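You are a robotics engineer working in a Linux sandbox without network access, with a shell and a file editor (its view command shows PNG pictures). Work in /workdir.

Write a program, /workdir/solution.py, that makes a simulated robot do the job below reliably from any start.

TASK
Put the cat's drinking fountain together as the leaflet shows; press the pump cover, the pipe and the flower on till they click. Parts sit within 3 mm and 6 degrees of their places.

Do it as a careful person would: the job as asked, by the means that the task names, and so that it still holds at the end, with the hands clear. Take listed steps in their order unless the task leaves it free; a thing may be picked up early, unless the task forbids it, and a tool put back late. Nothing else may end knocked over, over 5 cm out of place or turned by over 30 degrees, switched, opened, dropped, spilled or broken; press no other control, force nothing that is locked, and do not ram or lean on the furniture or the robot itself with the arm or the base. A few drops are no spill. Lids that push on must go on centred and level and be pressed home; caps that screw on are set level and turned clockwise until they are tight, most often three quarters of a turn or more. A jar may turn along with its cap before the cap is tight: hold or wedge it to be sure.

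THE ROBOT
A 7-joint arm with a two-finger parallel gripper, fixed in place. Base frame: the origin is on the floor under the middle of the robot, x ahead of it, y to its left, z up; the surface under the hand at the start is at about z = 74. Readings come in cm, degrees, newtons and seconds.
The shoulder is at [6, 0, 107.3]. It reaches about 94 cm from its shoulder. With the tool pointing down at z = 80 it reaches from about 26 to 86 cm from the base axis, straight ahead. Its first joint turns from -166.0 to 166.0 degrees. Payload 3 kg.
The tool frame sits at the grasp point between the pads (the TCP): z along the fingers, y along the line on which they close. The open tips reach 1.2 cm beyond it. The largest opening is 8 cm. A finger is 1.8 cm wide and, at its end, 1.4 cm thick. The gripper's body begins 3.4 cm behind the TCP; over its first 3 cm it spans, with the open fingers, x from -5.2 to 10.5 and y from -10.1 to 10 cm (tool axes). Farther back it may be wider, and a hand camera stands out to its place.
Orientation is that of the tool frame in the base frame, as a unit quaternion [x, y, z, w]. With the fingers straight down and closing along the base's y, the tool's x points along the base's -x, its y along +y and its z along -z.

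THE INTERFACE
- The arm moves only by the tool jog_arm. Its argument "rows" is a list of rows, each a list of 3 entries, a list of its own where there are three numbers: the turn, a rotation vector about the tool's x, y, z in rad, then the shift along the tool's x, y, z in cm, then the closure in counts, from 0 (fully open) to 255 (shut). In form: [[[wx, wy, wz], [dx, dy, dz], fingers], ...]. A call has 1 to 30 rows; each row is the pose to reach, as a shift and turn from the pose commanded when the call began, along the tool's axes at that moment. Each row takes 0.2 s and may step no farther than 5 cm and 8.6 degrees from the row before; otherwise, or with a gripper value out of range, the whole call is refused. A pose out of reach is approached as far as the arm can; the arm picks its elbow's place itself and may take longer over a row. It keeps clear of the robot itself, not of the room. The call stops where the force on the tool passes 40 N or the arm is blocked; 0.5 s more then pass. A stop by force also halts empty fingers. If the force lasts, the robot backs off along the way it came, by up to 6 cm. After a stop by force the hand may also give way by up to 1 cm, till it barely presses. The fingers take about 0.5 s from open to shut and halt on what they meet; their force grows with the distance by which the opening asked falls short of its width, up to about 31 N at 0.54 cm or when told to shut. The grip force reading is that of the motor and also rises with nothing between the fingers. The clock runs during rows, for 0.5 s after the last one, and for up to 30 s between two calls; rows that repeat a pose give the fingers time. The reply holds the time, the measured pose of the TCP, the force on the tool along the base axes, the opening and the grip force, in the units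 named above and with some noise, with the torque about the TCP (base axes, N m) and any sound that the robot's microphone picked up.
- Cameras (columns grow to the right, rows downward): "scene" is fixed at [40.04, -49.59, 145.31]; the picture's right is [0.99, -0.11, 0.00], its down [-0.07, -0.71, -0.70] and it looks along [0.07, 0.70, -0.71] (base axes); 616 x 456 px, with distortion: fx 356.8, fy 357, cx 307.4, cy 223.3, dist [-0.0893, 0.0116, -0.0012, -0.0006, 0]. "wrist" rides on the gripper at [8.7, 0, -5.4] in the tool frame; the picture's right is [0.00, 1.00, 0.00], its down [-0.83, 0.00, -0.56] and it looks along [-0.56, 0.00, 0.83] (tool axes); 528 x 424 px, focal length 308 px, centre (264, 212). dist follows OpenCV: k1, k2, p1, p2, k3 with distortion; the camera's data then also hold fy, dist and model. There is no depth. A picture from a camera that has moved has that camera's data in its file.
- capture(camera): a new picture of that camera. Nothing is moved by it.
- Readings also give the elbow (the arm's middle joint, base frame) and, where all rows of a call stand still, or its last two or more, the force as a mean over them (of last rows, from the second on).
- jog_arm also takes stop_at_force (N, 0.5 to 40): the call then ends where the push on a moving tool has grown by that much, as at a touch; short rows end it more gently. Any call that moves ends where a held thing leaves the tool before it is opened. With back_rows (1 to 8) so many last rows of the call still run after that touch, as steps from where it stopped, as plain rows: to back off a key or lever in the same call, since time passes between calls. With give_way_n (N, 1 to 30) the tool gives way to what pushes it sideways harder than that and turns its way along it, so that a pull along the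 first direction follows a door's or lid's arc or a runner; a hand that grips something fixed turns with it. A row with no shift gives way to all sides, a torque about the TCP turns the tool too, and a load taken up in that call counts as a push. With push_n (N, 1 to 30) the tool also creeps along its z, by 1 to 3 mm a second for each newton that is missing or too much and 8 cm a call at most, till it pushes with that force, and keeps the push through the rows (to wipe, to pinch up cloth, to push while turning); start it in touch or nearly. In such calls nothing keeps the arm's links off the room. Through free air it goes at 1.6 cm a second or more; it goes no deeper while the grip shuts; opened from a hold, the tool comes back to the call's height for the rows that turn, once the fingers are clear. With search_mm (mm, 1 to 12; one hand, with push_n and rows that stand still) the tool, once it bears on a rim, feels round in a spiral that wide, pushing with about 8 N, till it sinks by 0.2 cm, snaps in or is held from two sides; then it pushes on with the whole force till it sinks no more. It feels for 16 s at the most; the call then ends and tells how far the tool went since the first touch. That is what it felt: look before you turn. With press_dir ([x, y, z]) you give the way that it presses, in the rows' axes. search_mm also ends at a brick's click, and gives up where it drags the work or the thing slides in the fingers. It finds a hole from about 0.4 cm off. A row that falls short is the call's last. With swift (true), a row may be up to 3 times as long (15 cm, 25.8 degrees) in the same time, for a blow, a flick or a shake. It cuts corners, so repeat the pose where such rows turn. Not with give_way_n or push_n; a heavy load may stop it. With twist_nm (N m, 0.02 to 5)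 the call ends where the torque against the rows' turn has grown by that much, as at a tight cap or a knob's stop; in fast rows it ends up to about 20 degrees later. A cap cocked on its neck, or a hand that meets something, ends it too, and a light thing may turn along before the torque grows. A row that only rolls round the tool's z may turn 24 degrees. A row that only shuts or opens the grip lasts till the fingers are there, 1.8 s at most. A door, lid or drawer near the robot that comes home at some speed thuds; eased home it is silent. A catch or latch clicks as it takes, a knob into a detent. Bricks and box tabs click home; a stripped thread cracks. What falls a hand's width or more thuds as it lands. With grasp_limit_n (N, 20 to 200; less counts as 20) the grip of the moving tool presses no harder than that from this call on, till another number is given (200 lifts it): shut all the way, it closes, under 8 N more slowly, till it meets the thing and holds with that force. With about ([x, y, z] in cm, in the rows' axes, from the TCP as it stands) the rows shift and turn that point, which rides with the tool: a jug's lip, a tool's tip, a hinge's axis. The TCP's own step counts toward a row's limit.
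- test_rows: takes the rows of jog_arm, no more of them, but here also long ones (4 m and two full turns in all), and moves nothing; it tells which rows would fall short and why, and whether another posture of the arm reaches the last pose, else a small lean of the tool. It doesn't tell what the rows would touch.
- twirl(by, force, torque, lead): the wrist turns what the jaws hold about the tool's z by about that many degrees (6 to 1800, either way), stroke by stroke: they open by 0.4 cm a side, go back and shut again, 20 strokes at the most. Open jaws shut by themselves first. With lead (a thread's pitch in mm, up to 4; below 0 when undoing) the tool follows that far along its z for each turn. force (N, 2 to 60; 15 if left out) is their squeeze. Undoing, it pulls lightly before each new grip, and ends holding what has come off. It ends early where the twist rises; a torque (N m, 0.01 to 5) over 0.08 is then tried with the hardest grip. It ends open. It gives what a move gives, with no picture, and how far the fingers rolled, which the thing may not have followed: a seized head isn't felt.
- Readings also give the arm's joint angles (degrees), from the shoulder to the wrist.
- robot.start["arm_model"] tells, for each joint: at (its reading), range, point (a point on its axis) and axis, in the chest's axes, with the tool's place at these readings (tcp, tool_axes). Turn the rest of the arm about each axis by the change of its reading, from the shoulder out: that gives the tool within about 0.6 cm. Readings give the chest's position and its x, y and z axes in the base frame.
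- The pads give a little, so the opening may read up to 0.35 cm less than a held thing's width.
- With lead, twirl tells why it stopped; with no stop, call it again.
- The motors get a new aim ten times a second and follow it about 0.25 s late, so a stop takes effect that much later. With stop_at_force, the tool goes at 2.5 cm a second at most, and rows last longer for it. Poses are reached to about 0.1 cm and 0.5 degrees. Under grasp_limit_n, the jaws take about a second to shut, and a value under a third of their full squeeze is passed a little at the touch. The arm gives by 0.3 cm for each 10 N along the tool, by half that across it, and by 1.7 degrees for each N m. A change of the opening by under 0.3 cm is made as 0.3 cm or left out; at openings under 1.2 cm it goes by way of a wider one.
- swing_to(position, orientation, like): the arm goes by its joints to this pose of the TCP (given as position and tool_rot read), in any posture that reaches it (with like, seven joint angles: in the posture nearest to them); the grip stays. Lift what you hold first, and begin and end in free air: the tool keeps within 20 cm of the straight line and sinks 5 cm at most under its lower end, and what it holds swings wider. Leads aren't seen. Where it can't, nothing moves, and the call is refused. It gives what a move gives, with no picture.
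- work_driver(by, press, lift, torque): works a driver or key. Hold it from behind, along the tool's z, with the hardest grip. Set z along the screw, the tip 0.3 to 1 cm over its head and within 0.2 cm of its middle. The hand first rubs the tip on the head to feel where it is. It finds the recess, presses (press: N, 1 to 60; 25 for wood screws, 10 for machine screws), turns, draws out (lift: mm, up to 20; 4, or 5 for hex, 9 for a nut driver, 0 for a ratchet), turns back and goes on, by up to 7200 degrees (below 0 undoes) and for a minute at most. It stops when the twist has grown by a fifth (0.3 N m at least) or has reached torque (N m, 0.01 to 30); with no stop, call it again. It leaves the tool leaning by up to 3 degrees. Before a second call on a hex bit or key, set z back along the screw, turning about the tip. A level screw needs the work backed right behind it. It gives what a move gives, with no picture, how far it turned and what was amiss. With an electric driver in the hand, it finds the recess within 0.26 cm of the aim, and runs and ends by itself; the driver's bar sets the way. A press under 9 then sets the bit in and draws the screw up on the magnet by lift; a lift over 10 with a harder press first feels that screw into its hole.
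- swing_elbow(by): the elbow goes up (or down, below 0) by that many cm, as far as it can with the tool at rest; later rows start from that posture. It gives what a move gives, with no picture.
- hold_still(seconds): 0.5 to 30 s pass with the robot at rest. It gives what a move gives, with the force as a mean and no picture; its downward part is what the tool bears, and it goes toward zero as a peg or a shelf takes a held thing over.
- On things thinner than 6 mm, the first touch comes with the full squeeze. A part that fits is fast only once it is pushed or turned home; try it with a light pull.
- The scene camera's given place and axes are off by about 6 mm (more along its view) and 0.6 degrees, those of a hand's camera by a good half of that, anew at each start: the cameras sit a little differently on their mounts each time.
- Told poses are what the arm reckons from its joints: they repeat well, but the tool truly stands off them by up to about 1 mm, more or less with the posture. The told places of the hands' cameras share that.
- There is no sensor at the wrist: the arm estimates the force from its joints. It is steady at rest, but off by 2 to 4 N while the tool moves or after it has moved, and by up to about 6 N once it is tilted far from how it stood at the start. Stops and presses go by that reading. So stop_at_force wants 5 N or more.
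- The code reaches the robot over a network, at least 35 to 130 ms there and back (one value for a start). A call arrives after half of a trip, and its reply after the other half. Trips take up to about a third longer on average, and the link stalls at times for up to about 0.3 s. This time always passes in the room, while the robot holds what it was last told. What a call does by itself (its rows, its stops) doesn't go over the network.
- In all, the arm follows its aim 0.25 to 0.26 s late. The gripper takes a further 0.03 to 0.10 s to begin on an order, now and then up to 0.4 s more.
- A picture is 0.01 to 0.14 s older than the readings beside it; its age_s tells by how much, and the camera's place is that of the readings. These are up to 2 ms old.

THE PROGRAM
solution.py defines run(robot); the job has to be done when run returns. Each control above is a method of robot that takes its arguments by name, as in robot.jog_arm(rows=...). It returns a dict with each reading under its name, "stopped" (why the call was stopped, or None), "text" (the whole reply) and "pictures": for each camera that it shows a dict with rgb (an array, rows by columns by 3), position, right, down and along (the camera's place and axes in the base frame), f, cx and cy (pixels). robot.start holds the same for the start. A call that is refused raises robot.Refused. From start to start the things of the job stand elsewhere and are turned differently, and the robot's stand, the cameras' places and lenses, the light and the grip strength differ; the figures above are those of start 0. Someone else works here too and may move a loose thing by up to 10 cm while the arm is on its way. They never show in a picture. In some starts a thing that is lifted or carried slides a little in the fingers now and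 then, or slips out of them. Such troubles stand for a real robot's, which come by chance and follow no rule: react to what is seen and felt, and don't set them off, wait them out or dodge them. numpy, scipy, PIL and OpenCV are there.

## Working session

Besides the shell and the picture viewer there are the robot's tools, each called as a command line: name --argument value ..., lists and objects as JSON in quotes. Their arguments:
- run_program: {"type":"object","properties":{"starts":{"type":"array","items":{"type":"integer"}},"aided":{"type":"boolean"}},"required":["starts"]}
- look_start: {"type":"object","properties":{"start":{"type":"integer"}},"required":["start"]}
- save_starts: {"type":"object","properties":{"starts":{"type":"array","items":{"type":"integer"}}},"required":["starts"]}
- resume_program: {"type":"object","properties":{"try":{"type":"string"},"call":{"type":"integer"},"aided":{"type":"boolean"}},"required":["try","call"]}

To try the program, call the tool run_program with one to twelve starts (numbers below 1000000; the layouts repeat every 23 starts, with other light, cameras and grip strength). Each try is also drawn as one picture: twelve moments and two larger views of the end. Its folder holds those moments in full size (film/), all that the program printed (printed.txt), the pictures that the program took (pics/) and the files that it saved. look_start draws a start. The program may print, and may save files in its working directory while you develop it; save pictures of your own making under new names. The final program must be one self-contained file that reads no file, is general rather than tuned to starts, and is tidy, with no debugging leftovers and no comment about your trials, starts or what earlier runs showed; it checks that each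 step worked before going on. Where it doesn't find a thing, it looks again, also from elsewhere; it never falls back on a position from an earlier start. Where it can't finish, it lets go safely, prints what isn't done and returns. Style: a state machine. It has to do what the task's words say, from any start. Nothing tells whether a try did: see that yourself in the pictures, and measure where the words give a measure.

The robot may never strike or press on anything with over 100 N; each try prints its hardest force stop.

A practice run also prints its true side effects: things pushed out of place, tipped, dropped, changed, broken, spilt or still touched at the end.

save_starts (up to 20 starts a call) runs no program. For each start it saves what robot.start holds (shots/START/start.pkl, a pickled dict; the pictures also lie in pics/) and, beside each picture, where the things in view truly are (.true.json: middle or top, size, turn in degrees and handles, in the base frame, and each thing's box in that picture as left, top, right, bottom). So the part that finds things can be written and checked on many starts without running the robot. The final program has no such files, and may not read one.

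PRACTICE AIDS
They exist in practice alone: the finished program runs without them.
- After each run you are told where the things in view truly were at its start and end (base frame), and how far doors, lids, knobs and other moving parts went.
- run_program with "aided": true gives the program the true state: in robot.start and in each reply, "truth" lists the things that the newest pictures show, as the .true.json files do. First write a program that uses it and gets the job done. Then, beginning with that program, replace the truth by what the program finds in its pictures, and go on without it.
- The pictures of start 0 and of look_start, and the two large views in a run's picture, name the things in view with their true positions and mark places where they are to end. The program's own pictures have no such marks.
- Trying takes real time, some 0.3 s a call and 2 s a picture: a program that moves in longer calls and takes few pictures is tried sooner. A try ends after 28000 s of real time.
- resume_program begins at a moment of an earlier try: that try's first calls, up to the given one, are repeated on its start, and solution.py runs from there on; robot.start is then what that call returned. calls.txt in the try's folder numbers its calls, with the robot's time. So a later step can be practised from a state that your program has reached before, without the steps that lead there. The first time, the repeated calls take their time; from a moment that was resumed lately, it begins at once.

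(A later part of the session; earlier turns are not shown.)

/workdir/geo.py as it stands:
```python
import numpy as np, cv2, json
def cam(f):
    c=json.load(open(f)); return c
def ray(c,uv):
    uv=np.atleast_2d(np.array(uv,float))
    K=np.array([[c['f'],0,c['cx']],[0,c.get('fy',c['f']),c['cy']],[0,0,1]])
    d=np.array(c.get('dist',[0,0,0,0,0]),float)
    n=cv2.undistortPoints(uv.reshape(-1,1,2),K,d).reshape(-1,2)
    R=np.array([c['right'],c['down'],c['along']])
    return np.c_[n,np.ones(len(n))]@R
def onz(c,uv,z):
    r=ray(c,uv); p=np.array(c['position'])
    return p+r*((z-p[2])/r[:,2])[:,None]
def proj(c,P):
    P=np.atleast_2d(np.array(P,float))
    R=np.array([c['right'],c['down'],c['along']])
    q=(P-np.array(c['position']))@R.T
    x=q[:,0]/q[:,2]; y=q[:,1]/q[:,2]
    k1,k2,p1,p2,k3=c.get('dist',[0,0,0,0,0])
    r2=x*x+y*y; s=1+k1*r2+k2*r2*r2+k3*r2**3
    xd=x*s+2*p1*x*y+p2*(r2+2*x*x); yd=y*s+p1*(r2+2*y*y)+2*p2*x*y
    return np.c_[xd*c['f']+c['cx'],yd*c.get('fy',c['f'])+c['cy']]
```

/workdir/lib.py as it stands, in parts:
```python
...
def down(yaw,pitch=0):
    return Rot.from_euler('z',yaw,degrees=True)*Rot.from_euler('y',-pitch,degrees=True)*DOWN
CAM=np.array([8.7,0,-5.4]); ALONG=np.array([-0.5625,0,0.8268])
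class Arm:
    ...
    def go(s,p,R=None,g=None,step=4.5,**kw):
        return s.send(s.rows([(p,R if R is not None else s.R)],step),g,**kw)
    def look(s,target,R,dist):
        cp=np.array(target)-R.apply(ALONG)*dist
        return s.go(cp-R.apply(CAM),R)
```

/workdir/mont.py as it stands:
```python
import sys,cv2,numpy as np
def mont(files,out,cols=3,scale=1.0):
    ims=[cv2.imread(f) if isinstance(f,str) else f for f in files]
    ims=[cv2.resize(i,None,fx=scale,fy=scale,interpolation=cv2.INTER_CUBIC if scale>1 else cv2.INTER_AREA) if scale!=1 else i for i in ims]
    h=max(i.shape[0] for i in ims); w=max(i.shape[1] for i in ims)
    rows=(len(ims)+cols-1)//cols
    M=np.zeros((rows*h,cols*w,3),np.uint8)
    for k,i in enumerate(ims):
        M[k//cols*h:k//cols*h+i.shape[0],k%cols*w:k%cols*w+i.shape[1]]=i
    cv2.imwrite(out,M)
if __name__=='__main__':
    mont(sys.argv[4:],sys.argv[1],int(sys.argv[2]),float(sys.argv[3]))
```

View /workdir/pics/small.png

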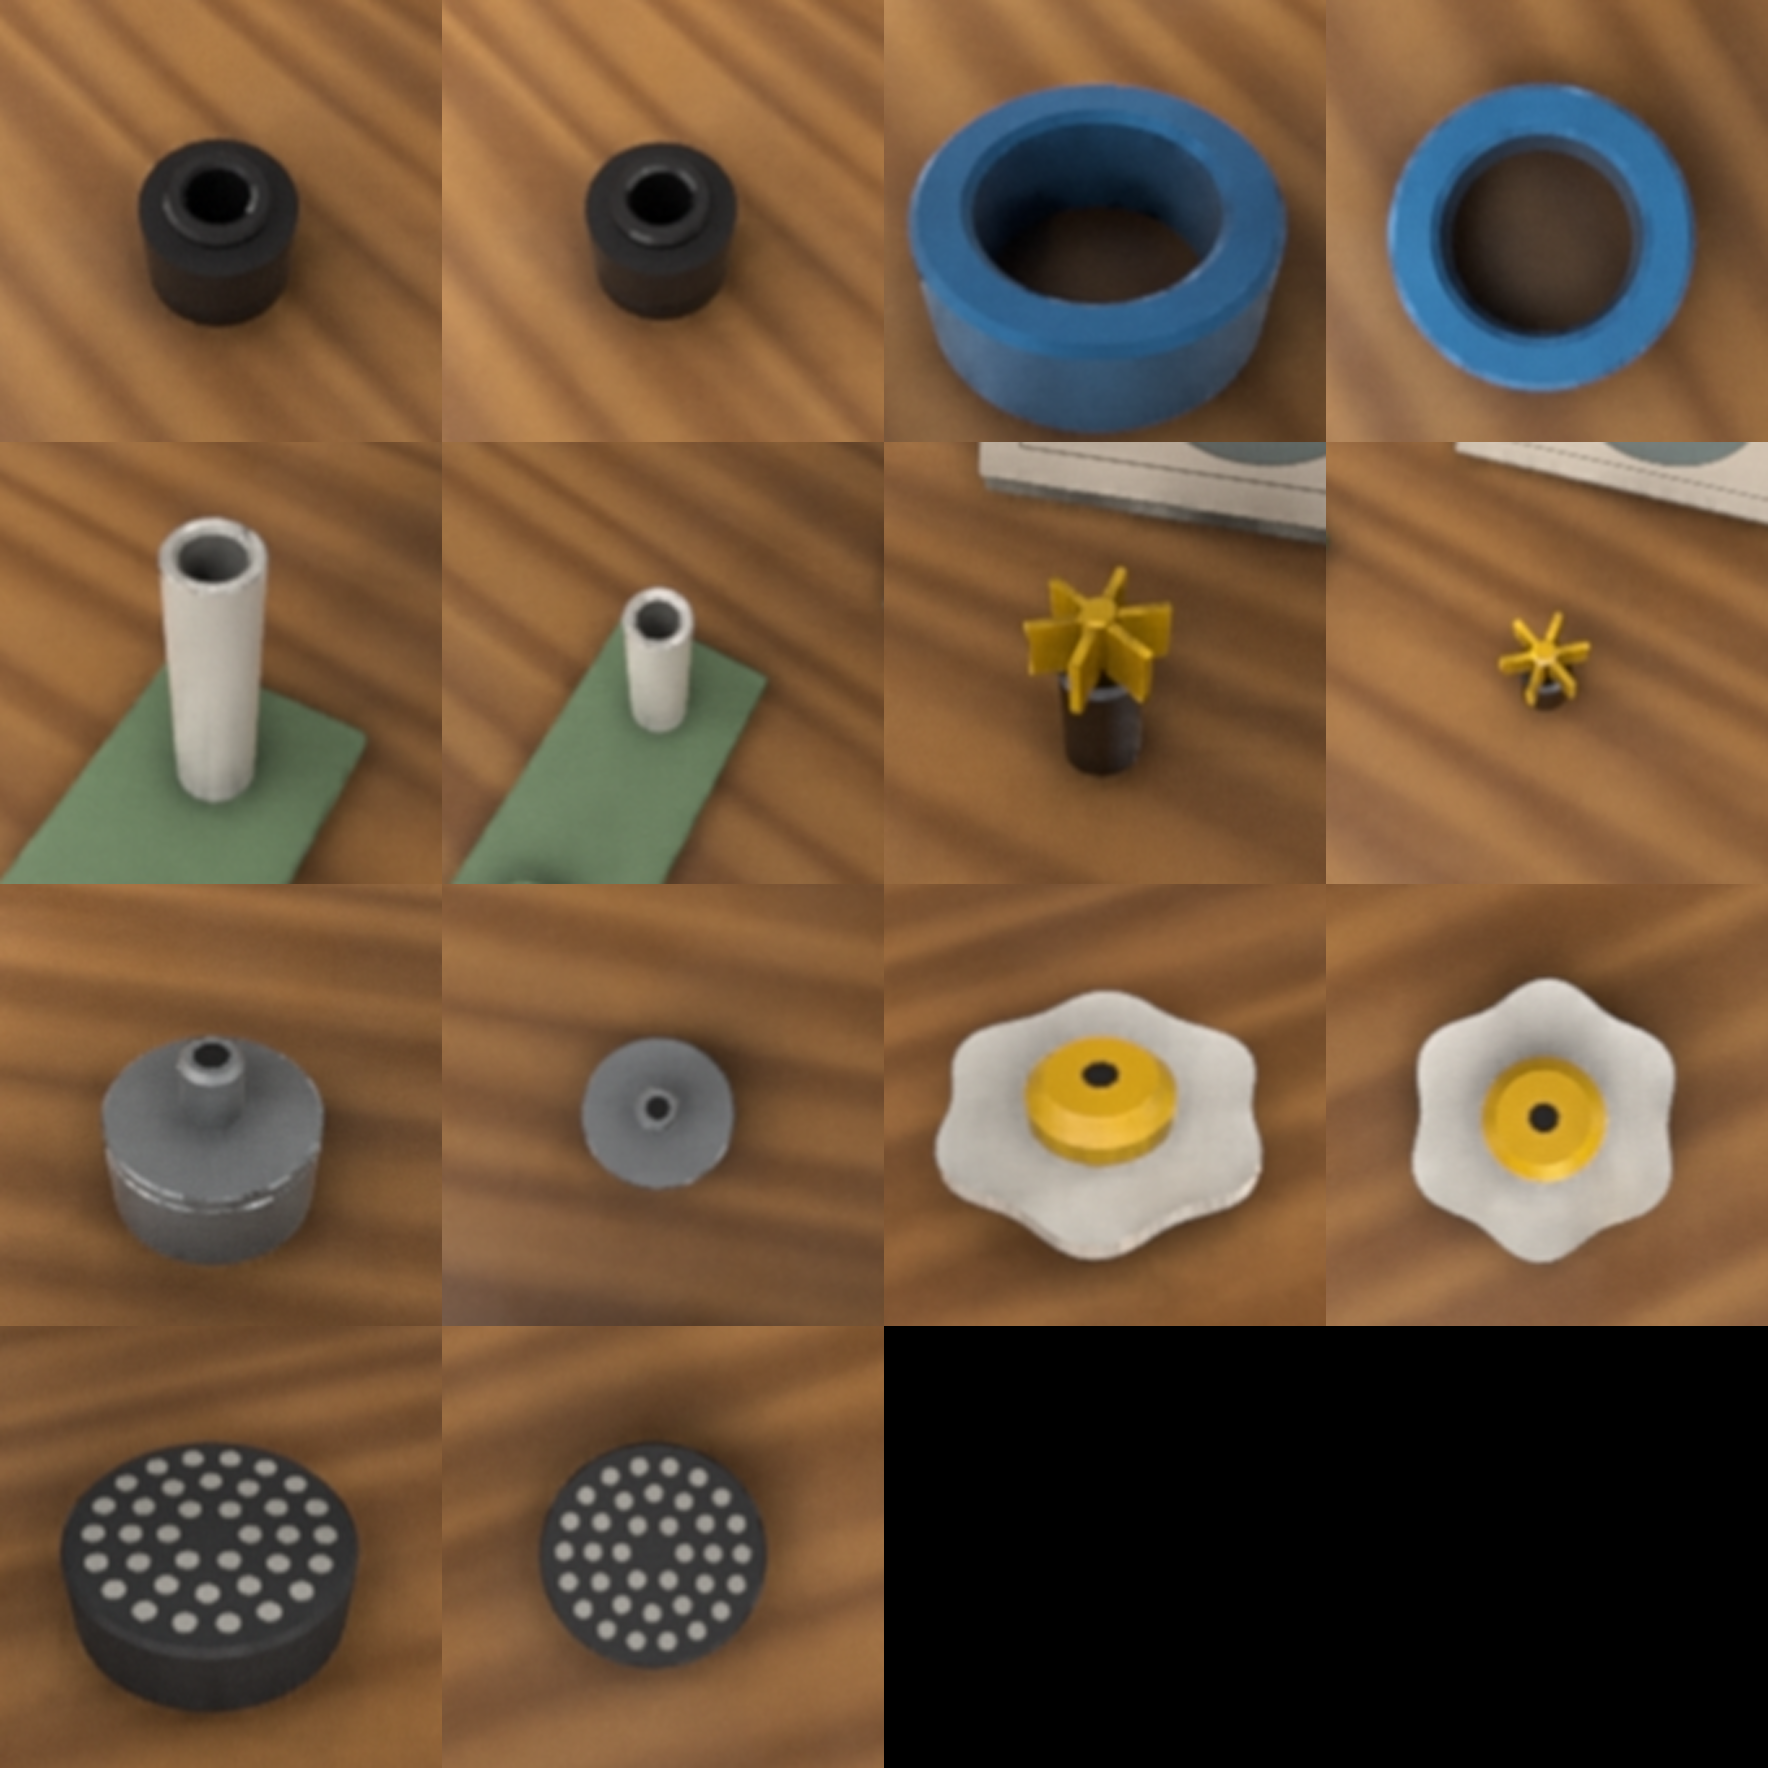

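View /workdir/pics/big.png

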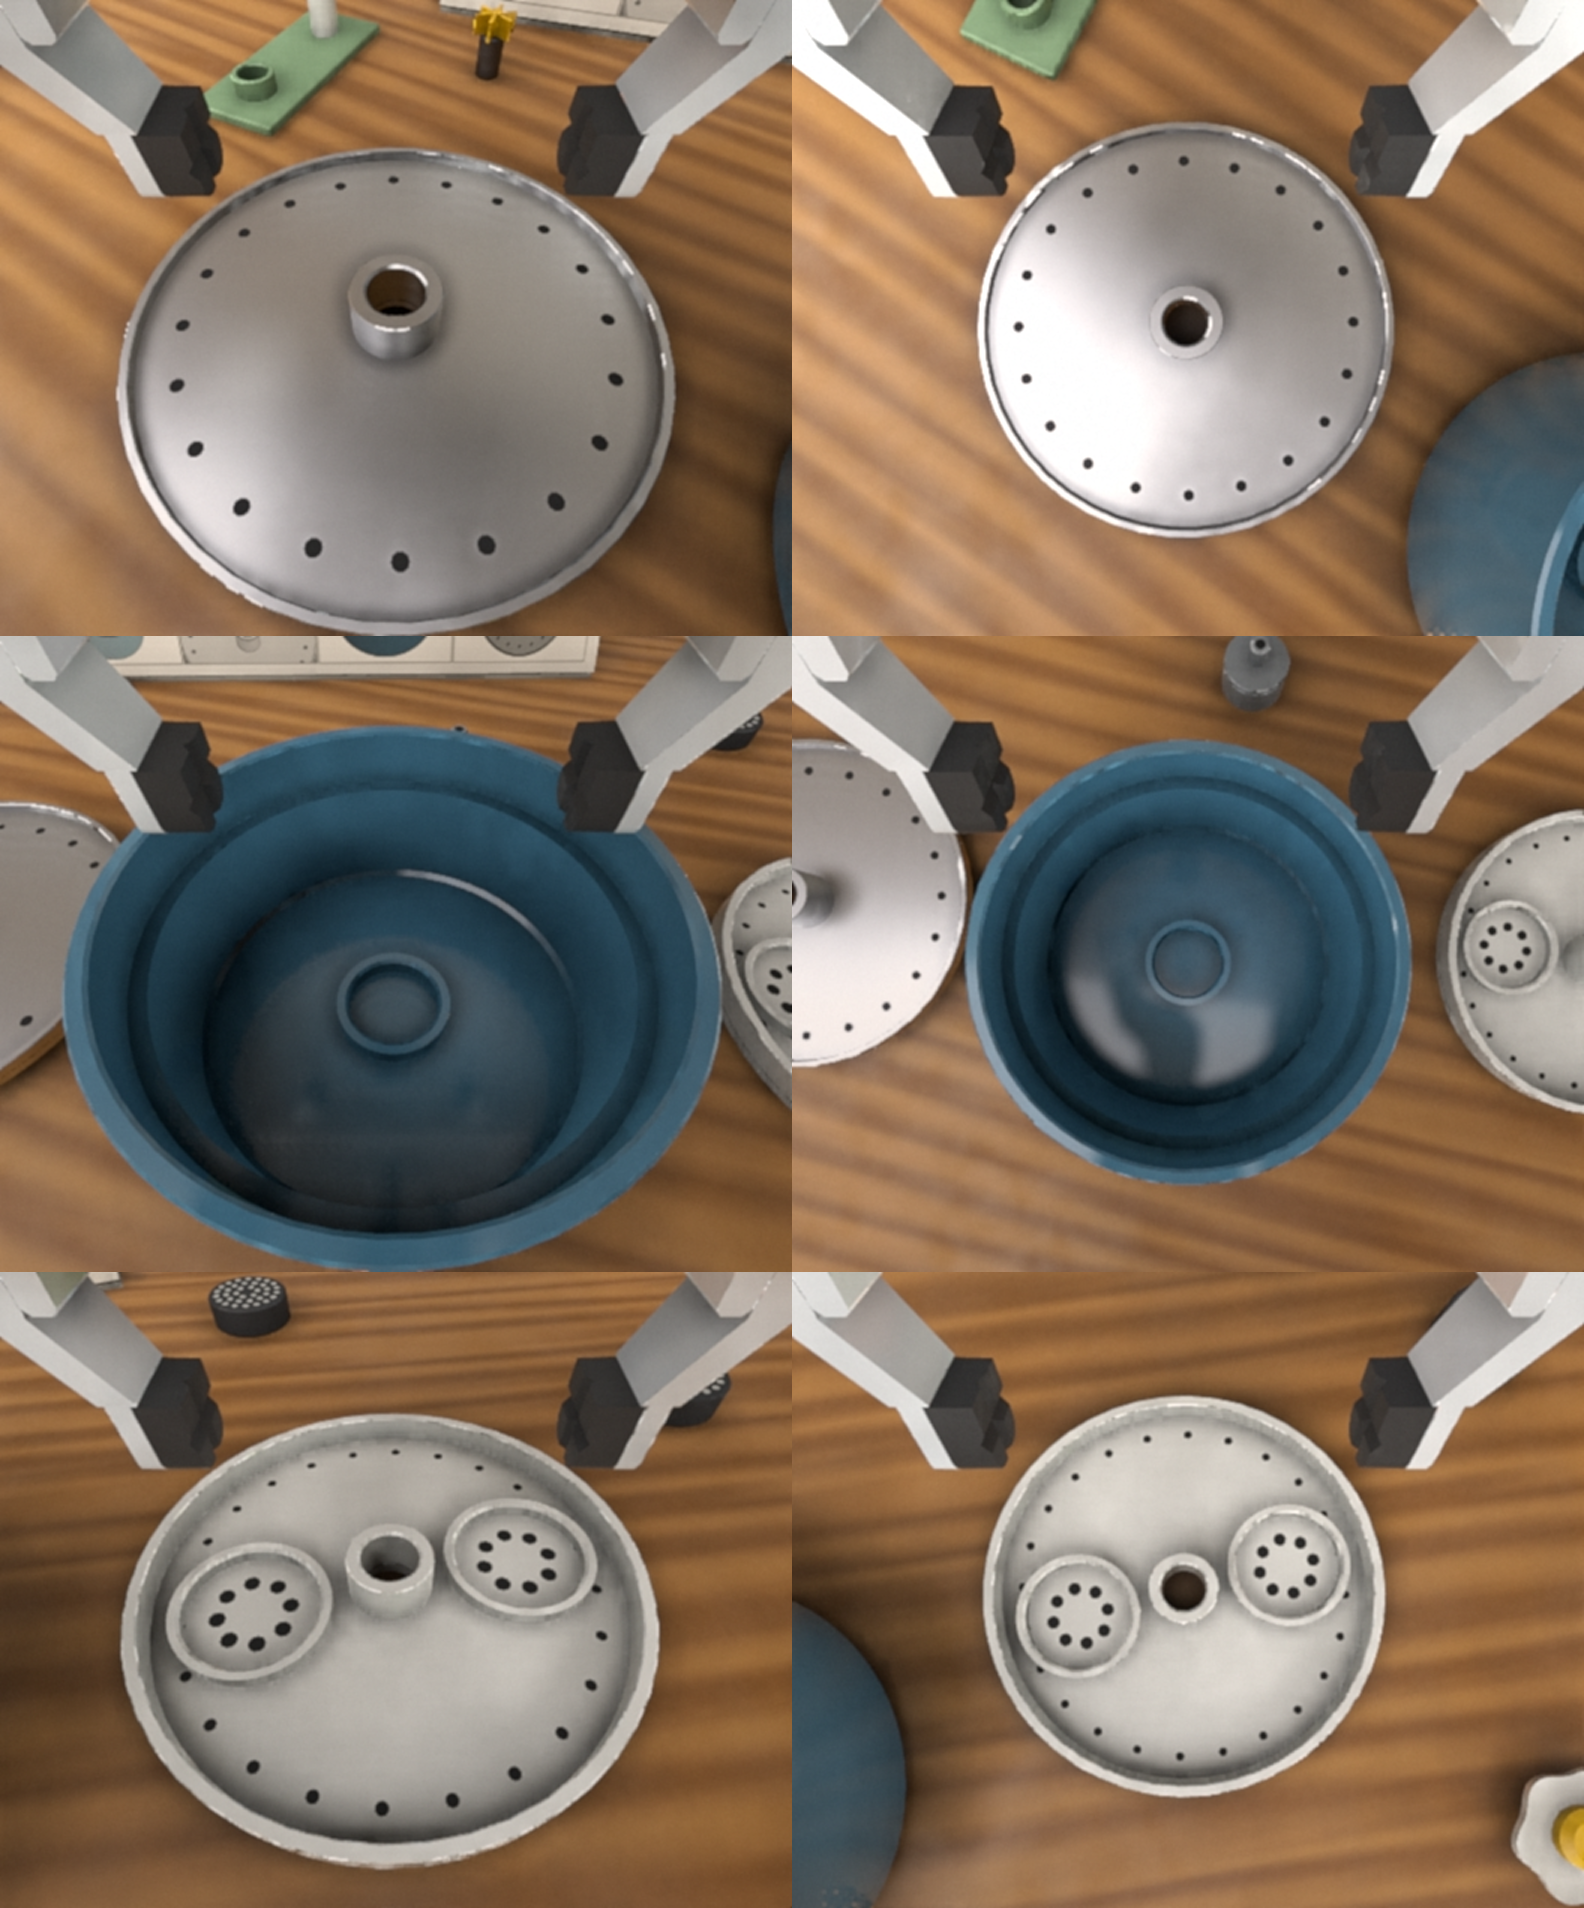

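```bash
cd /workdir; cat > calib0.py <<'E'
import cv2,pickle,numpy as np
from geo import *
from scipy.optimize import least_squares
from scipy.spatial.transform import Rotation as Rot
D=pickle.load(open('runs/004_start0/parts.pkl','rb'))
def dots(rgb):
    g=cv2.cvtColor(rgb,cv2.COLOR_RGB2GRAY).astype(np.float32)
    bg=cv2.morphologyEx(g,cv2.MORPH_CLOSE,cv2.getStructuringElement(cv2.MORPH_ELLIPSE,(19,19)))
    d=(bg-g)/(bg+1)
    n,lab,st,ce=cv2.connectedComponentsWithStats((d>0.4).astype(np.uint8))
    out=[]
    for i in range(1,n):
        if 6<st[i,4]<200 and st[i,4]>0.55*st[i,2]*st[i,3] and max(st[i,2:4])<2.2*min(st[i,2:4]):
            m=cv2.dilate((lab==i).astype(np.uint8),np.ones((3,3)))>0
            w=np.maximum(d[m]-0.15,0); y,x=np.nonzero(m); out.append([(x*w).sum()/w.sum(),(y*w).sum()/w.sum()])
    return np.array(out)
for t,k,p,pos,q in D:
    if t['name'] in('drinking dish','filter tray'):
        uv=dots(p['rgb'])
        for z in (74.3,74.8):
            P=onz(p,uv,z)[:,:2]-t['centre'][:2]
            r=np.hypot(*P.T); s=(r>6.5)&(r<8)
            A=np.c_[2*P[s],np.ones(s.sum())]; sol=np.linalg.lstsq(A,(P[s]**2).sum(1),rcond=None)[0]
            R=np.sqrt(sol[2]+sol[0]**2+sol[1]**2)
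            print(t['name'],k,z,s.sum(),sol[:2].round(2),R.round(3),np.std(np.hypot(*(P[s]-sol[:2]).T)).round(3))
        print(np.sort(np.degrees(np.arctan2(*(P[s]-sol[:2]).T[::-1]))).round(1))
        R=Rot.from_quat(q); print(R.inv().apply(p['position']-np.array(pos)), R.inv().apply(p['along']))
E
python3 calib0.py
```

```text
drinking dish down 74.3 20 [0.05 0.13] 7.371 0.008
drinking dish down 74.8 20 [-0.24 -0.03] 7.095 0.008
[-168.1 -150.2 -132.3 -114.4  -96.4  -78.4  -60.3  -42.3  -24.3   -6.3
   11.8   29.7   47.8   65.8   83.8  101.9  120.   138.   156.   174. ]
[ 8.6403005  -0.01895132 -5.20326322] [-0.56189427 -0.00083054  0.82727151]
drinking dish top 74.3 20 [-0.22 -0.05] 7.375 0.002
drinking dish top 74.8 20 [-0.24 -0.06] 7.194 0.002
[-168.2 -150.2 -132.3 -114.3  -96.3  -78.4  -60.3  -42.3  -24.3   -6.3
   11.7   29.7   47.8   65.8   83.9  101.9  119.9  137.9  155.9  173.9]
[ 8.61091645 -0.03198133 -5.19368801] [-5.60565948e-01 -5.51736612e-04  8.28129086e-01]
filter tray down 74.3 17 [-0.35  0.07] 6.764 0.225
filter tray down 74.8 12 [-1.06  0.13] 6.208 0.25
[-179.9 -169.1 -163.8 -147.7 -145.8 -131.7 -115.9  101.8  117.1  132.5
  148.2  164.1]
[ 8.67536122 -0.04050672 -5.22677404] [-5.62941144e-01  1.11347181e-04  8.26429015e-01]
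filter tray top 74.3 23 [-0.19  0.01] 6.861 0.136
filter tray top 74.8 16 [-0.13 -0.01] 6.749 0.142
[-165.3 -150.5 -135.5 -120.5 -105.6  -85.3  -74.6   47.2   62.2   76.9
  106.7  121.3  136.   150.6  165.3  179.9]
[ 8.64118407 -0.05232197 -5.16492984] [-0.5637959  -0.00170956  0.82596075]
```

```bash
cd /workdir; cat > explore3.py <<'E'
import pickle
def run(robot):
    a=Arm(robot)
    T=robot.start['truth']
    out=[]
    def snap(t,k):
        p=robot.capture(camera='wrist')['pictures']['wrist']; out.append((t,k,p,a.last['position'],a.last['tool_rot']))
    for t in sorted(T,key=lambda t:-t['centre'][1]):
        c=np.array(t['centre']); big=t['size'][0]>10
        if t['name']=='carbon filter' and c[0]>75: continue
        yaw=np.degrees(np.arctan2(c[1],c[0]-6))
        top=t['foot_top_z'][1]
        far=np.hypot(c[0]-6,c[1])>76
        a.go([a.p[0],a.p[1],max(a.p[2],90)])
        R=down(yaw,15 if far else 0)
        a.go([c[0],c[1],90],R)
        if big:
            for dy in (-80,0,80):
                a.go([c[0],c[1],top+7],down(yaw+dy)); snap(t,'yaw')
            a.look([c[0],c[1],top],down(yaw,-25),17); snap(t,'top')
            a.look([c[0],c[1],top],down(yaw,0),15); snap(t,'near')
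        else:
            a.go([c[0],c[1],top+2],R); snap(t,'down')
        if t['name'] in('fountain pump','riser pipe','pump impeller','flower spout','carbon filter','foam ring','filter tray','drinking dish'):
            a.go([c[0],c[1],90],R)
            y2=yaw if t['name']!='drinking dish' else yaw
            R2=down(y2,35)
            d=13 if not big else 15
            if t['name']=='pump impeller': continue
            pp=c-R2.apply(ALONG)*d-R2.apply(CAM)
            if pp[2]<top+2.5: pp[2]=top+2.5
            if pp[2]<81: pp[2]=81
            if big: pp[2]=82.5
            a.go([pp[0],pp[1],90],R2); a.go(pp,R2,stop_at_force=10); snap(t,'side')
        print(t['name'],a.last['position'],a.last['stopped'])
    # how low the hand goes over the basin
    c=[t for t in T if t['name']=='fountain basin'][0]['centre']
    a.go([a.p[0],a.p[1],90]); a.go([c[0],c[1],90],down(10),g=130); a.go([c[0],c[1],80.5])
    r=a.go([c[0],c[1],77],step=0.15,stop_at_force=6); print(r['text'])
    r=robot.hold_still(seconds=0.5); print(r['text'])
    snap(T[0],'low'); robot.capture(camera='scene')
    a.go([c[0],c[1],90]); a.go([45,-5,90],down(0)); a.go([40,-10,77]); r=a.go([40,-10,74],step=0.15,stop_at_force=6); print(r['text'])
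    a.go([40,-10,80]); a.go([40,-25,100],down(90)); robot.capture(camera='scene');a.go([40,-25,100],down(0)); robot.capture(camera='scene')
    pickle.dump(out,open('parts.pkl','wb'))
E
cat lib.py explore3.py > solution.py
```

```text
(no output)
```

run_program --starts '[0]' --aided true

```text
start 0: the program ran to its end; ended at 150 s after 109 calls; force stops 0; side effects: none; picture: runs/005_start0/film.png
truly, at the start (base frame, cm): fountain basin middle [54.6, 9.2, 77.9], turned -100.0 degrees; fountain pump middle [61.3, 59.9, 75.6], turned -137.0 degrees; pump impeller middle [72.3, 34.4, 75.6], turned 36.0 degrees; foam ring middle [37.7, 50.3, 75.1], turned -175.0 degrees; filter tray middle [58.4, -12.9, 75.0], turned 91.0 degrees; carbon filter middle [66.4, -28.5, 74.7], turned 6.0 degrees; carbon filter middle [79.3, -9.3, 74.7], turned 95.0 degrees; drinking dish middle [54.5, 30.5, 75.4], turned 84.0 degrees; pump cover middle [71.6, 8.1, 75.5], turned 102.0 degrees; riser pipe middle [71.0, 44.4, 77.7], turned -87.0 degrees; flower spout middle [45.6, -25.8, 75.2], turned 103.0 degrees
truly, at the end (base frame, cm): fountain basin middle [54.6, 9.2, 77.9], turned -100.0 degrees; fountain pump middle [61.3, 59.9, 75.6], turned -137.0 degrees; pump impeller middle [72.3, 34.4, 75.6], turned 36.0 degrees; filter tray middle [58.4, -12.9, 75.0], turned 91.0 degrees; carbon filter middle [66.4, -28.5, 74.7], turned 6.0 degrees; carbon filter middle [79.3, -9.3, 74.7], turned 95.0 degrees; drinking dish middle [54.5, 30.5, 75.4], turned 84.0 degrees; pump cover middle [71.6, 8.1, 75.5], turned 102.0 degrees; riser pipe middle [71.0, 44.4, 77.7], turned -87.0 degrees; flower spout middle [45.6, -25.8, 75.2], turned 103.0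 degrees
fountain pump [60.0, 58.48, 80.99] None
foam ring [36.68, 48.69, 81.0] None
riser pipe [69.39, 43.34, 83.31] None
drinking dish [51.32, 28.47, 82.54] None
fountain basin [54.91, 9.29, 88.85] None
pump cover [71.68, 8.16, 79.19] None
filter tray [54.74, -11.96, 82.49] None
flower spout [44.05, -24.78, 81.07] None
carbon filter [64.72, -27.66, 81.09] None
time_s: 134.1
position: [54.65, 9.19, 78.39]
tool_rot: [-0.086, 0.996, 0.0, 0.003]
ft_force: [1.3, 1.8, 1.3]
torque: [-0.19, 0.03, 0.06]
finger_gap: 3.96
finger_force: 0.0
joint angles: [-56.4, 51.7, 61.2, 130.8, -72.5, 46.0, 47.3]
elbow: [27.1, -18.71, 123.81]
joints allow a turn about the tool's z of: [160.0, -250.0]
chest position: [-0.0, 0.0, 107.31]
chest axes: [[1.0, 0.0, 0.0], [0.0, 1.0, 0.0], [0.0, 0.0, 1.0]]
stopped in row 18: the force on the tool changed by as much as was asked; the commanded pose now lies on the row's line, as far along as the tool got
time_s: 135.1
position: [54.66, 9.19, 78.39]
tool_rot: [-0.086, 0.996, 0.0, 0.003]
ft_force: [1.3, 1.8, 1.0]
mean force: [1.3, 1.8, 1.08]
torque: [-0.15, 0.04, 0.06]
finger_gap: 3.96
finger_force: 0.2
joint angles: [-56.4, 51.7, 61.2, 130.8, -72.5, 46.1, 47.3]
elbow: [27.1, -18.71, 123.81]
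chest position: [-0.0, 0.0, 107.31]
chest axes: [[1.0, 0.0, 0.0], [0.0, 1.0, 0.0], [0.0, 0.0, 1.0]]
time_s: 142.8
position: [40.01, -10.02, 75.24]
tool_rot: [-0.003, 1.0, -0.001, -0.003]
ft_force: [0.2, 0.9, 2.3]
torque: [-0.09, -0.09, 0.14]
finger_gap: 3.96
finger_force: 0.1
joint angles: [-96.0, 47.0, 59.6, 151.4, -89.7, 39.4, 42.7]
elbow: [10.4, -26.61, 125.79]
joints allow a turn about the tool's z of: [70.0, -250.0]
chest position: [-0.0, 0.0, 107.31]
chest axes: [[1.0, 0.0, 0.0], [0.0, 1.0, 0.0], [0.0, 0.0, 1.0]]
stopped in row 15: the force on the tool changed by as much as was asked; the commanded pose now lies on the row's line, as far along as the tool got
```

```bash
cd /workdir; cat > calib1.py <<'E'
import cv2,pickle,numpy as np
from geo import *
from scipy.optimize import least_squares
from scipy.spatial.transform import Rotation as Rot
import sys
D=pickle.load(open('runs/005_start0/parts.pkl','rb'))
exec(open('calib0.py').read().split("def dots")[1].split("for t,k")[0].join(["def dots",""]))
def corr(p,x):
    R=np.array([p['right'],p['down'],p['along']]).T
    U,_,V=np.linalg.svd(R);R=U@V
    R2=R@Rot.from_rotvec(x[3:6]).as_matrix()
    q=dict(p); q['position']=p['position']+R@x[:3]; q['right'],q['down'],q['along']=R2.T
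    return q
obs=[]
for t,k,p,pos,q in D:
    if t['name']=='drinking dish':
        uv=dots(p['rgb']); P=onz(p,uv,74.4)[:,:2]-t['centre'][:2]
        r=np.hypot(*P.T); s=(r>6.8)&(r<7.9)
        ang=np.degrees(np.arctan2(P[s,1],P[s,0])); idx=np.round((ang-84)/18)
        obs.append((p,uv[s],idx,k)); c=t['centre']
def res(x,use):
    out=[]
    for p,uv,idx,k in obs:
        if k not in use: continue
        a=np.radians(idx*18+x[9]); P=np.c_[x[6]+x[10]*np.cos(a),x[7]+x[10]*np.sin(a),np.full(len(a),x[8])]
        q=corr(p,x); q['cx']+=x[11]; q['cy']+=x[12]
        out.append((proj(q,P)-uv).ravel())
    return np.r_[np.concatenate(out),x[:3]/3,x[3:6]/0.05,x[11:13]*10]
for use in (['yaw'],['yaw','near'],['yaw','near','top','side']):
    s=least_squares(res,[0,0,0,0,0,0,c[0],c[1],74.4,84,7.3,0,0],args=(use,),loss='soft_l1',f_scale=0.3)
    X=s.x; print(X.round(3),np.degrees(X[3:6]).round(2),np.sqrt(np.mean(s.fun**2)))
for p,uv,idx,k in obs:
    print(k,len(uv))
np.save('cal0.npy',X)
E
python3 calib1.py
python3 - <<'E'
import cv2,pickle,numpy as np,glob
from mont import mont
from geo import *
D=pickle.load(open('runs/005_start0/parts.pkl','rb'))
ims=[]
for t,k,p,pos,q in D:
    im=p['rgb'][:,:,::-1]
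    if k in('side','low'):
        u,v=proj(p,t['centre'])[0] if k=='side' else (264,280)
        ims.append(cv2.getRectSubPix(np.ascontiguousarray(im),(200,170),(u,v))[::-1,::-1])
mont(ims,'pics/small.png',4,2.3)
f=sorted(glob.glob('runs/005_start0/pics/*scene.png'))[1:]
mont([cv2.imread(f[0])[120:330,230:480],cv2.imread(f[1])[0:210+60,200:450],cv2.imread(f[2])[0:270,200:450]],'pics/big.png',3,2.4)
E
```

```text
[-1.0700e-01 -1.8980e+00 -3.5800e-01  6.0000e-03 -1.0000e-03  3.0000e-03
  5.4508e+01  3.0497e+01  7.0486e+01  8.3617e+01  8.8630e+00 -2.0000e-03
 -1.0000e-03] [ 0.32 -0.07  0.15] 0.104554776173223
[-1.1500e-01 -1.1170e+00  7.5700e-01  5.0000e-03  0.0000e+00  1.0000e-03
  5.4513e+01  3.0493e+01  7.2184e+01  8.3736e+01  7.7740e+00 -2.0000e-03
 -1.0000e-03] [0.3  0.01 0.06] 0.10789883869516369
[-1.3200e-01  3.3700e-01 -8.1400e-01  5.0000e-03  2.0000e-03  0.0000e+00
  5.4512e+01  3.0498e+01  7.4857e+01  8.3807e+01  7.4980e+00 -6.0000e-03
 -1.0000e-03] [0.29 0.09 0.02] 0.1444962398347974
yaw 20
yaw 20
yaw 20
top 20
near 20
side 9
```

View /workdir/pics/small.png

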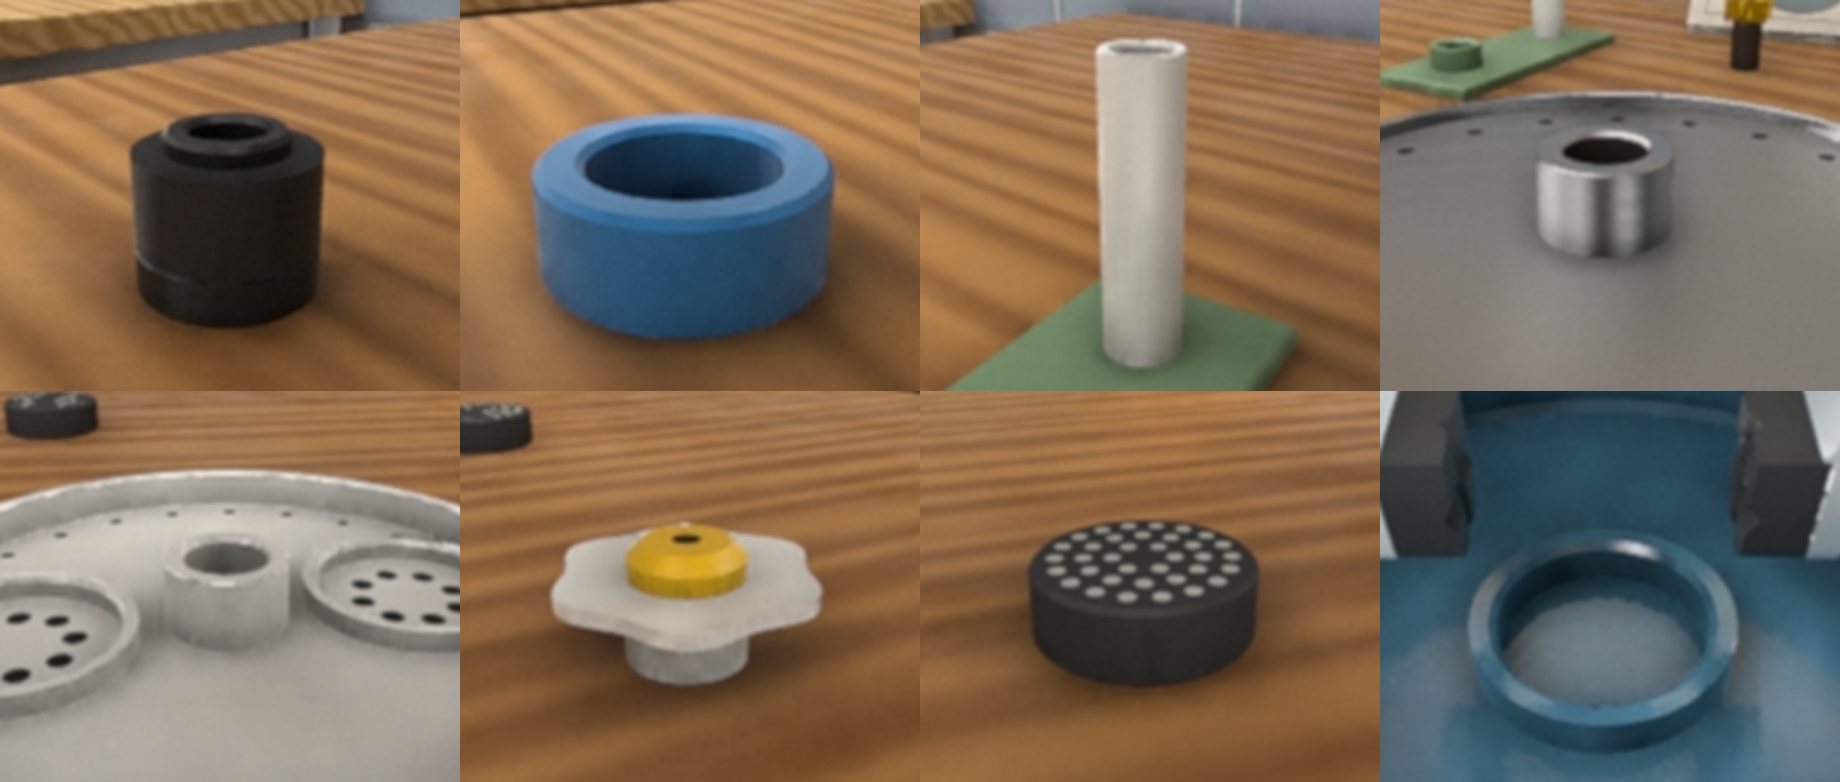

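View /workdir/pics/big.png

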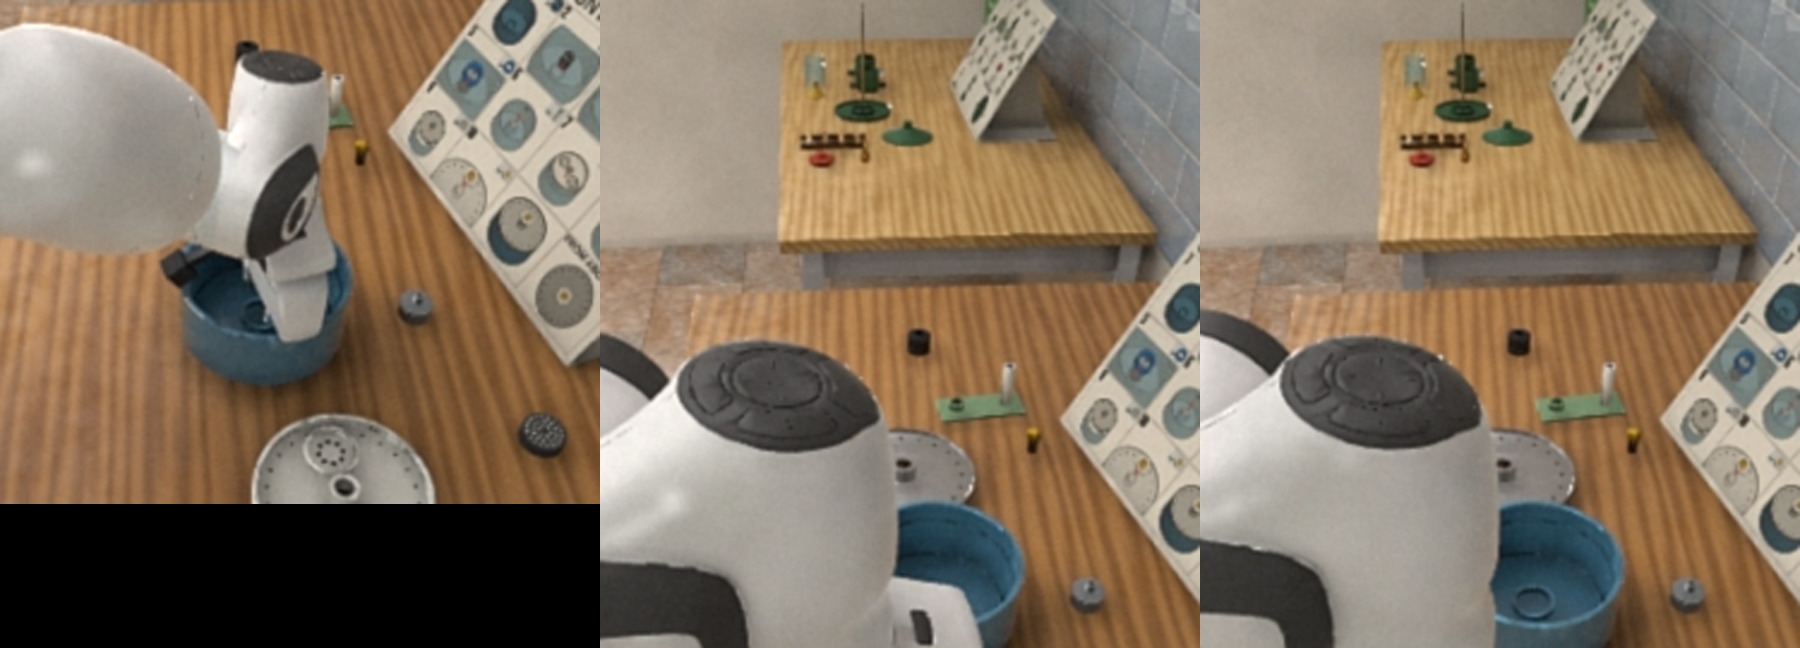

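```bash
cd /workdir; cat >> calib1.py <<'E'
print('fixed z')
for z0 in (74.2,74.3,74.4,74.5):
    s=least_squares(lambda x:np.r_[res(x,['yaw','near','top','side']),(x[8]-z0)*1000],[0,0,0,0,0,0,c[0],c[1],74.4,84,7.3,0,0],loss='soft_l1',f_scale=0.3)
    X=s.x; print(np.array2string(X,precision=3,suppress_small=True,max_line_width=200),np.degrees(X[3:6]).round(2),np.sqrt(np.mean(s.fun**2)))
    if z0==74.3: np.save('cal0.npy',X)
# per-view PnP with r=1
for p,uv,idx,k in obs:
    a=np.radians(idx*18+84); P=np.c_[np.cos(a),np.sin(a),0*a]*7.4
    def f(x,full):
        q=Rot.from_rotvec(x[3:6]).apply(P)+x[:3]; n=q[:,:2]/q[:,2:]
        n=n*(1+x[7]*(n**2).sum(1))[:,None]
        return np.r_[(n*x[6]+[264,212]-uv).ravel(),(x[6]-307.8)*(0 if full else 100),x[7]*(0 if full else 1e4)]
    R=np.array([p['right'],p['down'],p['along']])
    x0=np.r_[R@(np.array([c[0],c[1],74.3])-p['position']),Rot.from_matrix(R).as_rotvec(),307.8,0]
    for full in (0,1):
        s=least_squares(f,x0,args=(full,)); print(k,full,(s.x-x0)[:3].round(3),np.degrees((Rot.from_rotvec(s.x[3:6])*Rot.from_matrix(R).inv()).as_rotvec()).round(2),s.x[6:].round(3),np.sqrt(np.mean(s.fun**2)).round(3))
E
python3 calib1.py | tail -18
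```

```text
side 9
fixed z
[-0.119  0.186 -4.88   0.001 -0.001  0.002 54.492 30.508 74.2   83.664  9.478 -0.003  0.   ] [ 0.04 -0.03  0.12] 0.8144349795968214
[-0.124  0.201 -4.198  0.001 -0.     0.002 54.495 30.506 74.3   83.701  9.149 -0.003  0.   ] [ 0.05 -0.01  0.09] 0.7063539277666429
[-0.128  0.217 -3.529  0.001  0.     0.001 54.497 30.504 74.4   83.741  8.825 -0.003  0.   ] [0.08 0.02 0.06] 0.5944225312597025
[-0.133  0.235 -2.878  0.002  0.001  0.    54.5   30.502 74.5   83.78   8.509 -0.004  0.   ] [0.1  0.05 0.03] 0.47955285334313213
yaw 0 [0.105 0.09  0.129] [-0.38 -0.17  0.13] [307.8  -0. ] 0.048
yaw 1 [0.105 0.089 0.148] [-0.37 -0.17  0.13] [308.186   0.   ] 0.046
yaw 0 [0.103 0.086 0.131] [-0.28 -0.17  0.15] [307.8  -0. ] 0.049
yaw 1 [0.103 0.085 0.253] [-0.27 -0.17  0.15] [3.09434e+02 1.10000e-02] 0.04
yaw 0 [0.088 0.059 0.135] [-0.3  -0.11  0.23] [307.8  -0. ] 0.047
yaw 1 [0.088 0.059 0.226] [-0.31 -0.11  0.23] [3.0885e+02 1.1000e-02] 0.044
top 0 [ 0.082 -0.129  0.019] [-0.31  0.    0.22] [307.8  -0. ] 0.032
top 1 [ 0.082 -0.129  3.211] [-0.4  -0.09  0.22] [345.271   0.357] 0.027
near 0 [0.094 0.089 0.15 ] [-0.25 -0.17  0.13] [307.8   0. ] 0.037
near 1 [0.094 0.089 0.283] [-0.28 -0.17  0.13] [3.09312e+02 1.60000e-02] 0.033
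side 0 [0.1   0.29  0.423] [-0.21 -0.29 -0.04] [307.8  -0. ] 0.028
side 1 [0.102 0.29  0.434] [-0.21 -0.27 -0.04] [ 3.08478e+02 -4.00000e-03] 0.019
```

```bash
cd /workdir; cat > rz.py <<'E'
exec(open('calib1.py').read().split("for use in")[0])
from mont import mont
s=least_squares(lambda x:np.r_[res(x,['yaw','near','top','side']),(x[10]-7.2)*1000],[0,0,0,0,0,0,c[0],c[1],74.8,84,7.2,0,0],loss='soft_l1',f_scale=0.3)
X=s.x; print(np.array2string(X,precision=3,suppress_small=True,max_line_width=200),np.degrees(X[3:6]).round(2),np.sqrt(np.mean(s.fun**2)))
np.save('cal0.npy',X)
D2=pickle.load(open('runs/004_start0/parts.pkl','rb'))
ALL=[(t,k,corr(p,X)) for t,k,p,_,_ in D+D2 if k!='low']+[(t,k,corr(p,X)) for t,k,p,_,_ in D if k=='low' and 0]
pickle.dump(ALL,open('allparts.pkl','wb'))
E
python3 rz.py
cat > ov.py <<'E'
import pickle,cv2,numpy as np,sys
from geo import *
from mont import mont
ALL=pickle.load(open('allparts.pkl','rb'))
def ov(name,circ,kinds,half=60,sc=7,dxy=(0,0),out='pics/ov.png',zc=None,cols=2,gain=1):
    ims=[]
    for t,k,p in ALL:
        if t['name']!=name or k not in kinds: continue
        c=np.array(t['centre'],float); c[:2]+=dxy
        if zc: c[2]=zc
        u,v=np.round(proj(p,c)[0])
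        M=np.array([[-sc,0,(u+half)*sc],[0,-sc,(v+half)*sc]],float)
        im=cv2.warpAffine(np.ascontiguousarray(p['rgb'][:,:,::-1]),M,(int(2*half*sc),int(2*half*sc)),flags=cv2.INTER_CUBIC)
        im=(255*(im/255.)**(1/gain)).astype(np.uint8)
        for i,(r,z) in enumerate(circ):
            a=np.linspace(0,2*np.pi,int(24+r*10))
            q=proj(p,np.c_[c[0]+r*np.cos(a),c[1]+r*np.sin(a),a*0+74+z]); q=q@M[:,:2].T+M[:,2]
            for w in q: cv2.circle(im,tuple(np.round(w).astype(int)),1,[(0,0,255),(0,255,0),(255,0,255),(0,255,255),(255,255,0)][i%5],-1)
        ims.append(im)
    return ims
E
python3 - <<'E'
from ov import *
ims=ov('fountain pump',[(1.8,0),(1.8,2.8),(1.2,3.2),(0.75,3.2)],['down','side'],half=52,sc=6,gain=1.8)[:2]
ims+=ov('pump cover',[(1.8,0),(1.8,1.9),(0.5,3.1),(0.5,1.9)],['down'],half=52,sc=6)[:1]
ims+=ov('flower spout',[(1.1,0),(2.4,1.2),(2.4,1.6),(1.1,2.1),(0.85,2.4)],['down','side'],half=69,sc=4.5)[:2]
ims+=ov('pump impeller',[(0.6,0),(0.6,1.8),(1.05,2.3),(1.05,3.2)],['down'],half=52,sc=6)[:1]
mont(ims,'pics/ov.png',3)
E
```

```text
[-0.123  0.347 -0.193  0.005  0.001  0.001 54.516 30.498 74.949 83.771  7.2   -0.005 -0.002] [0.31 0.07 0.05] 0.20654081416977743
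```

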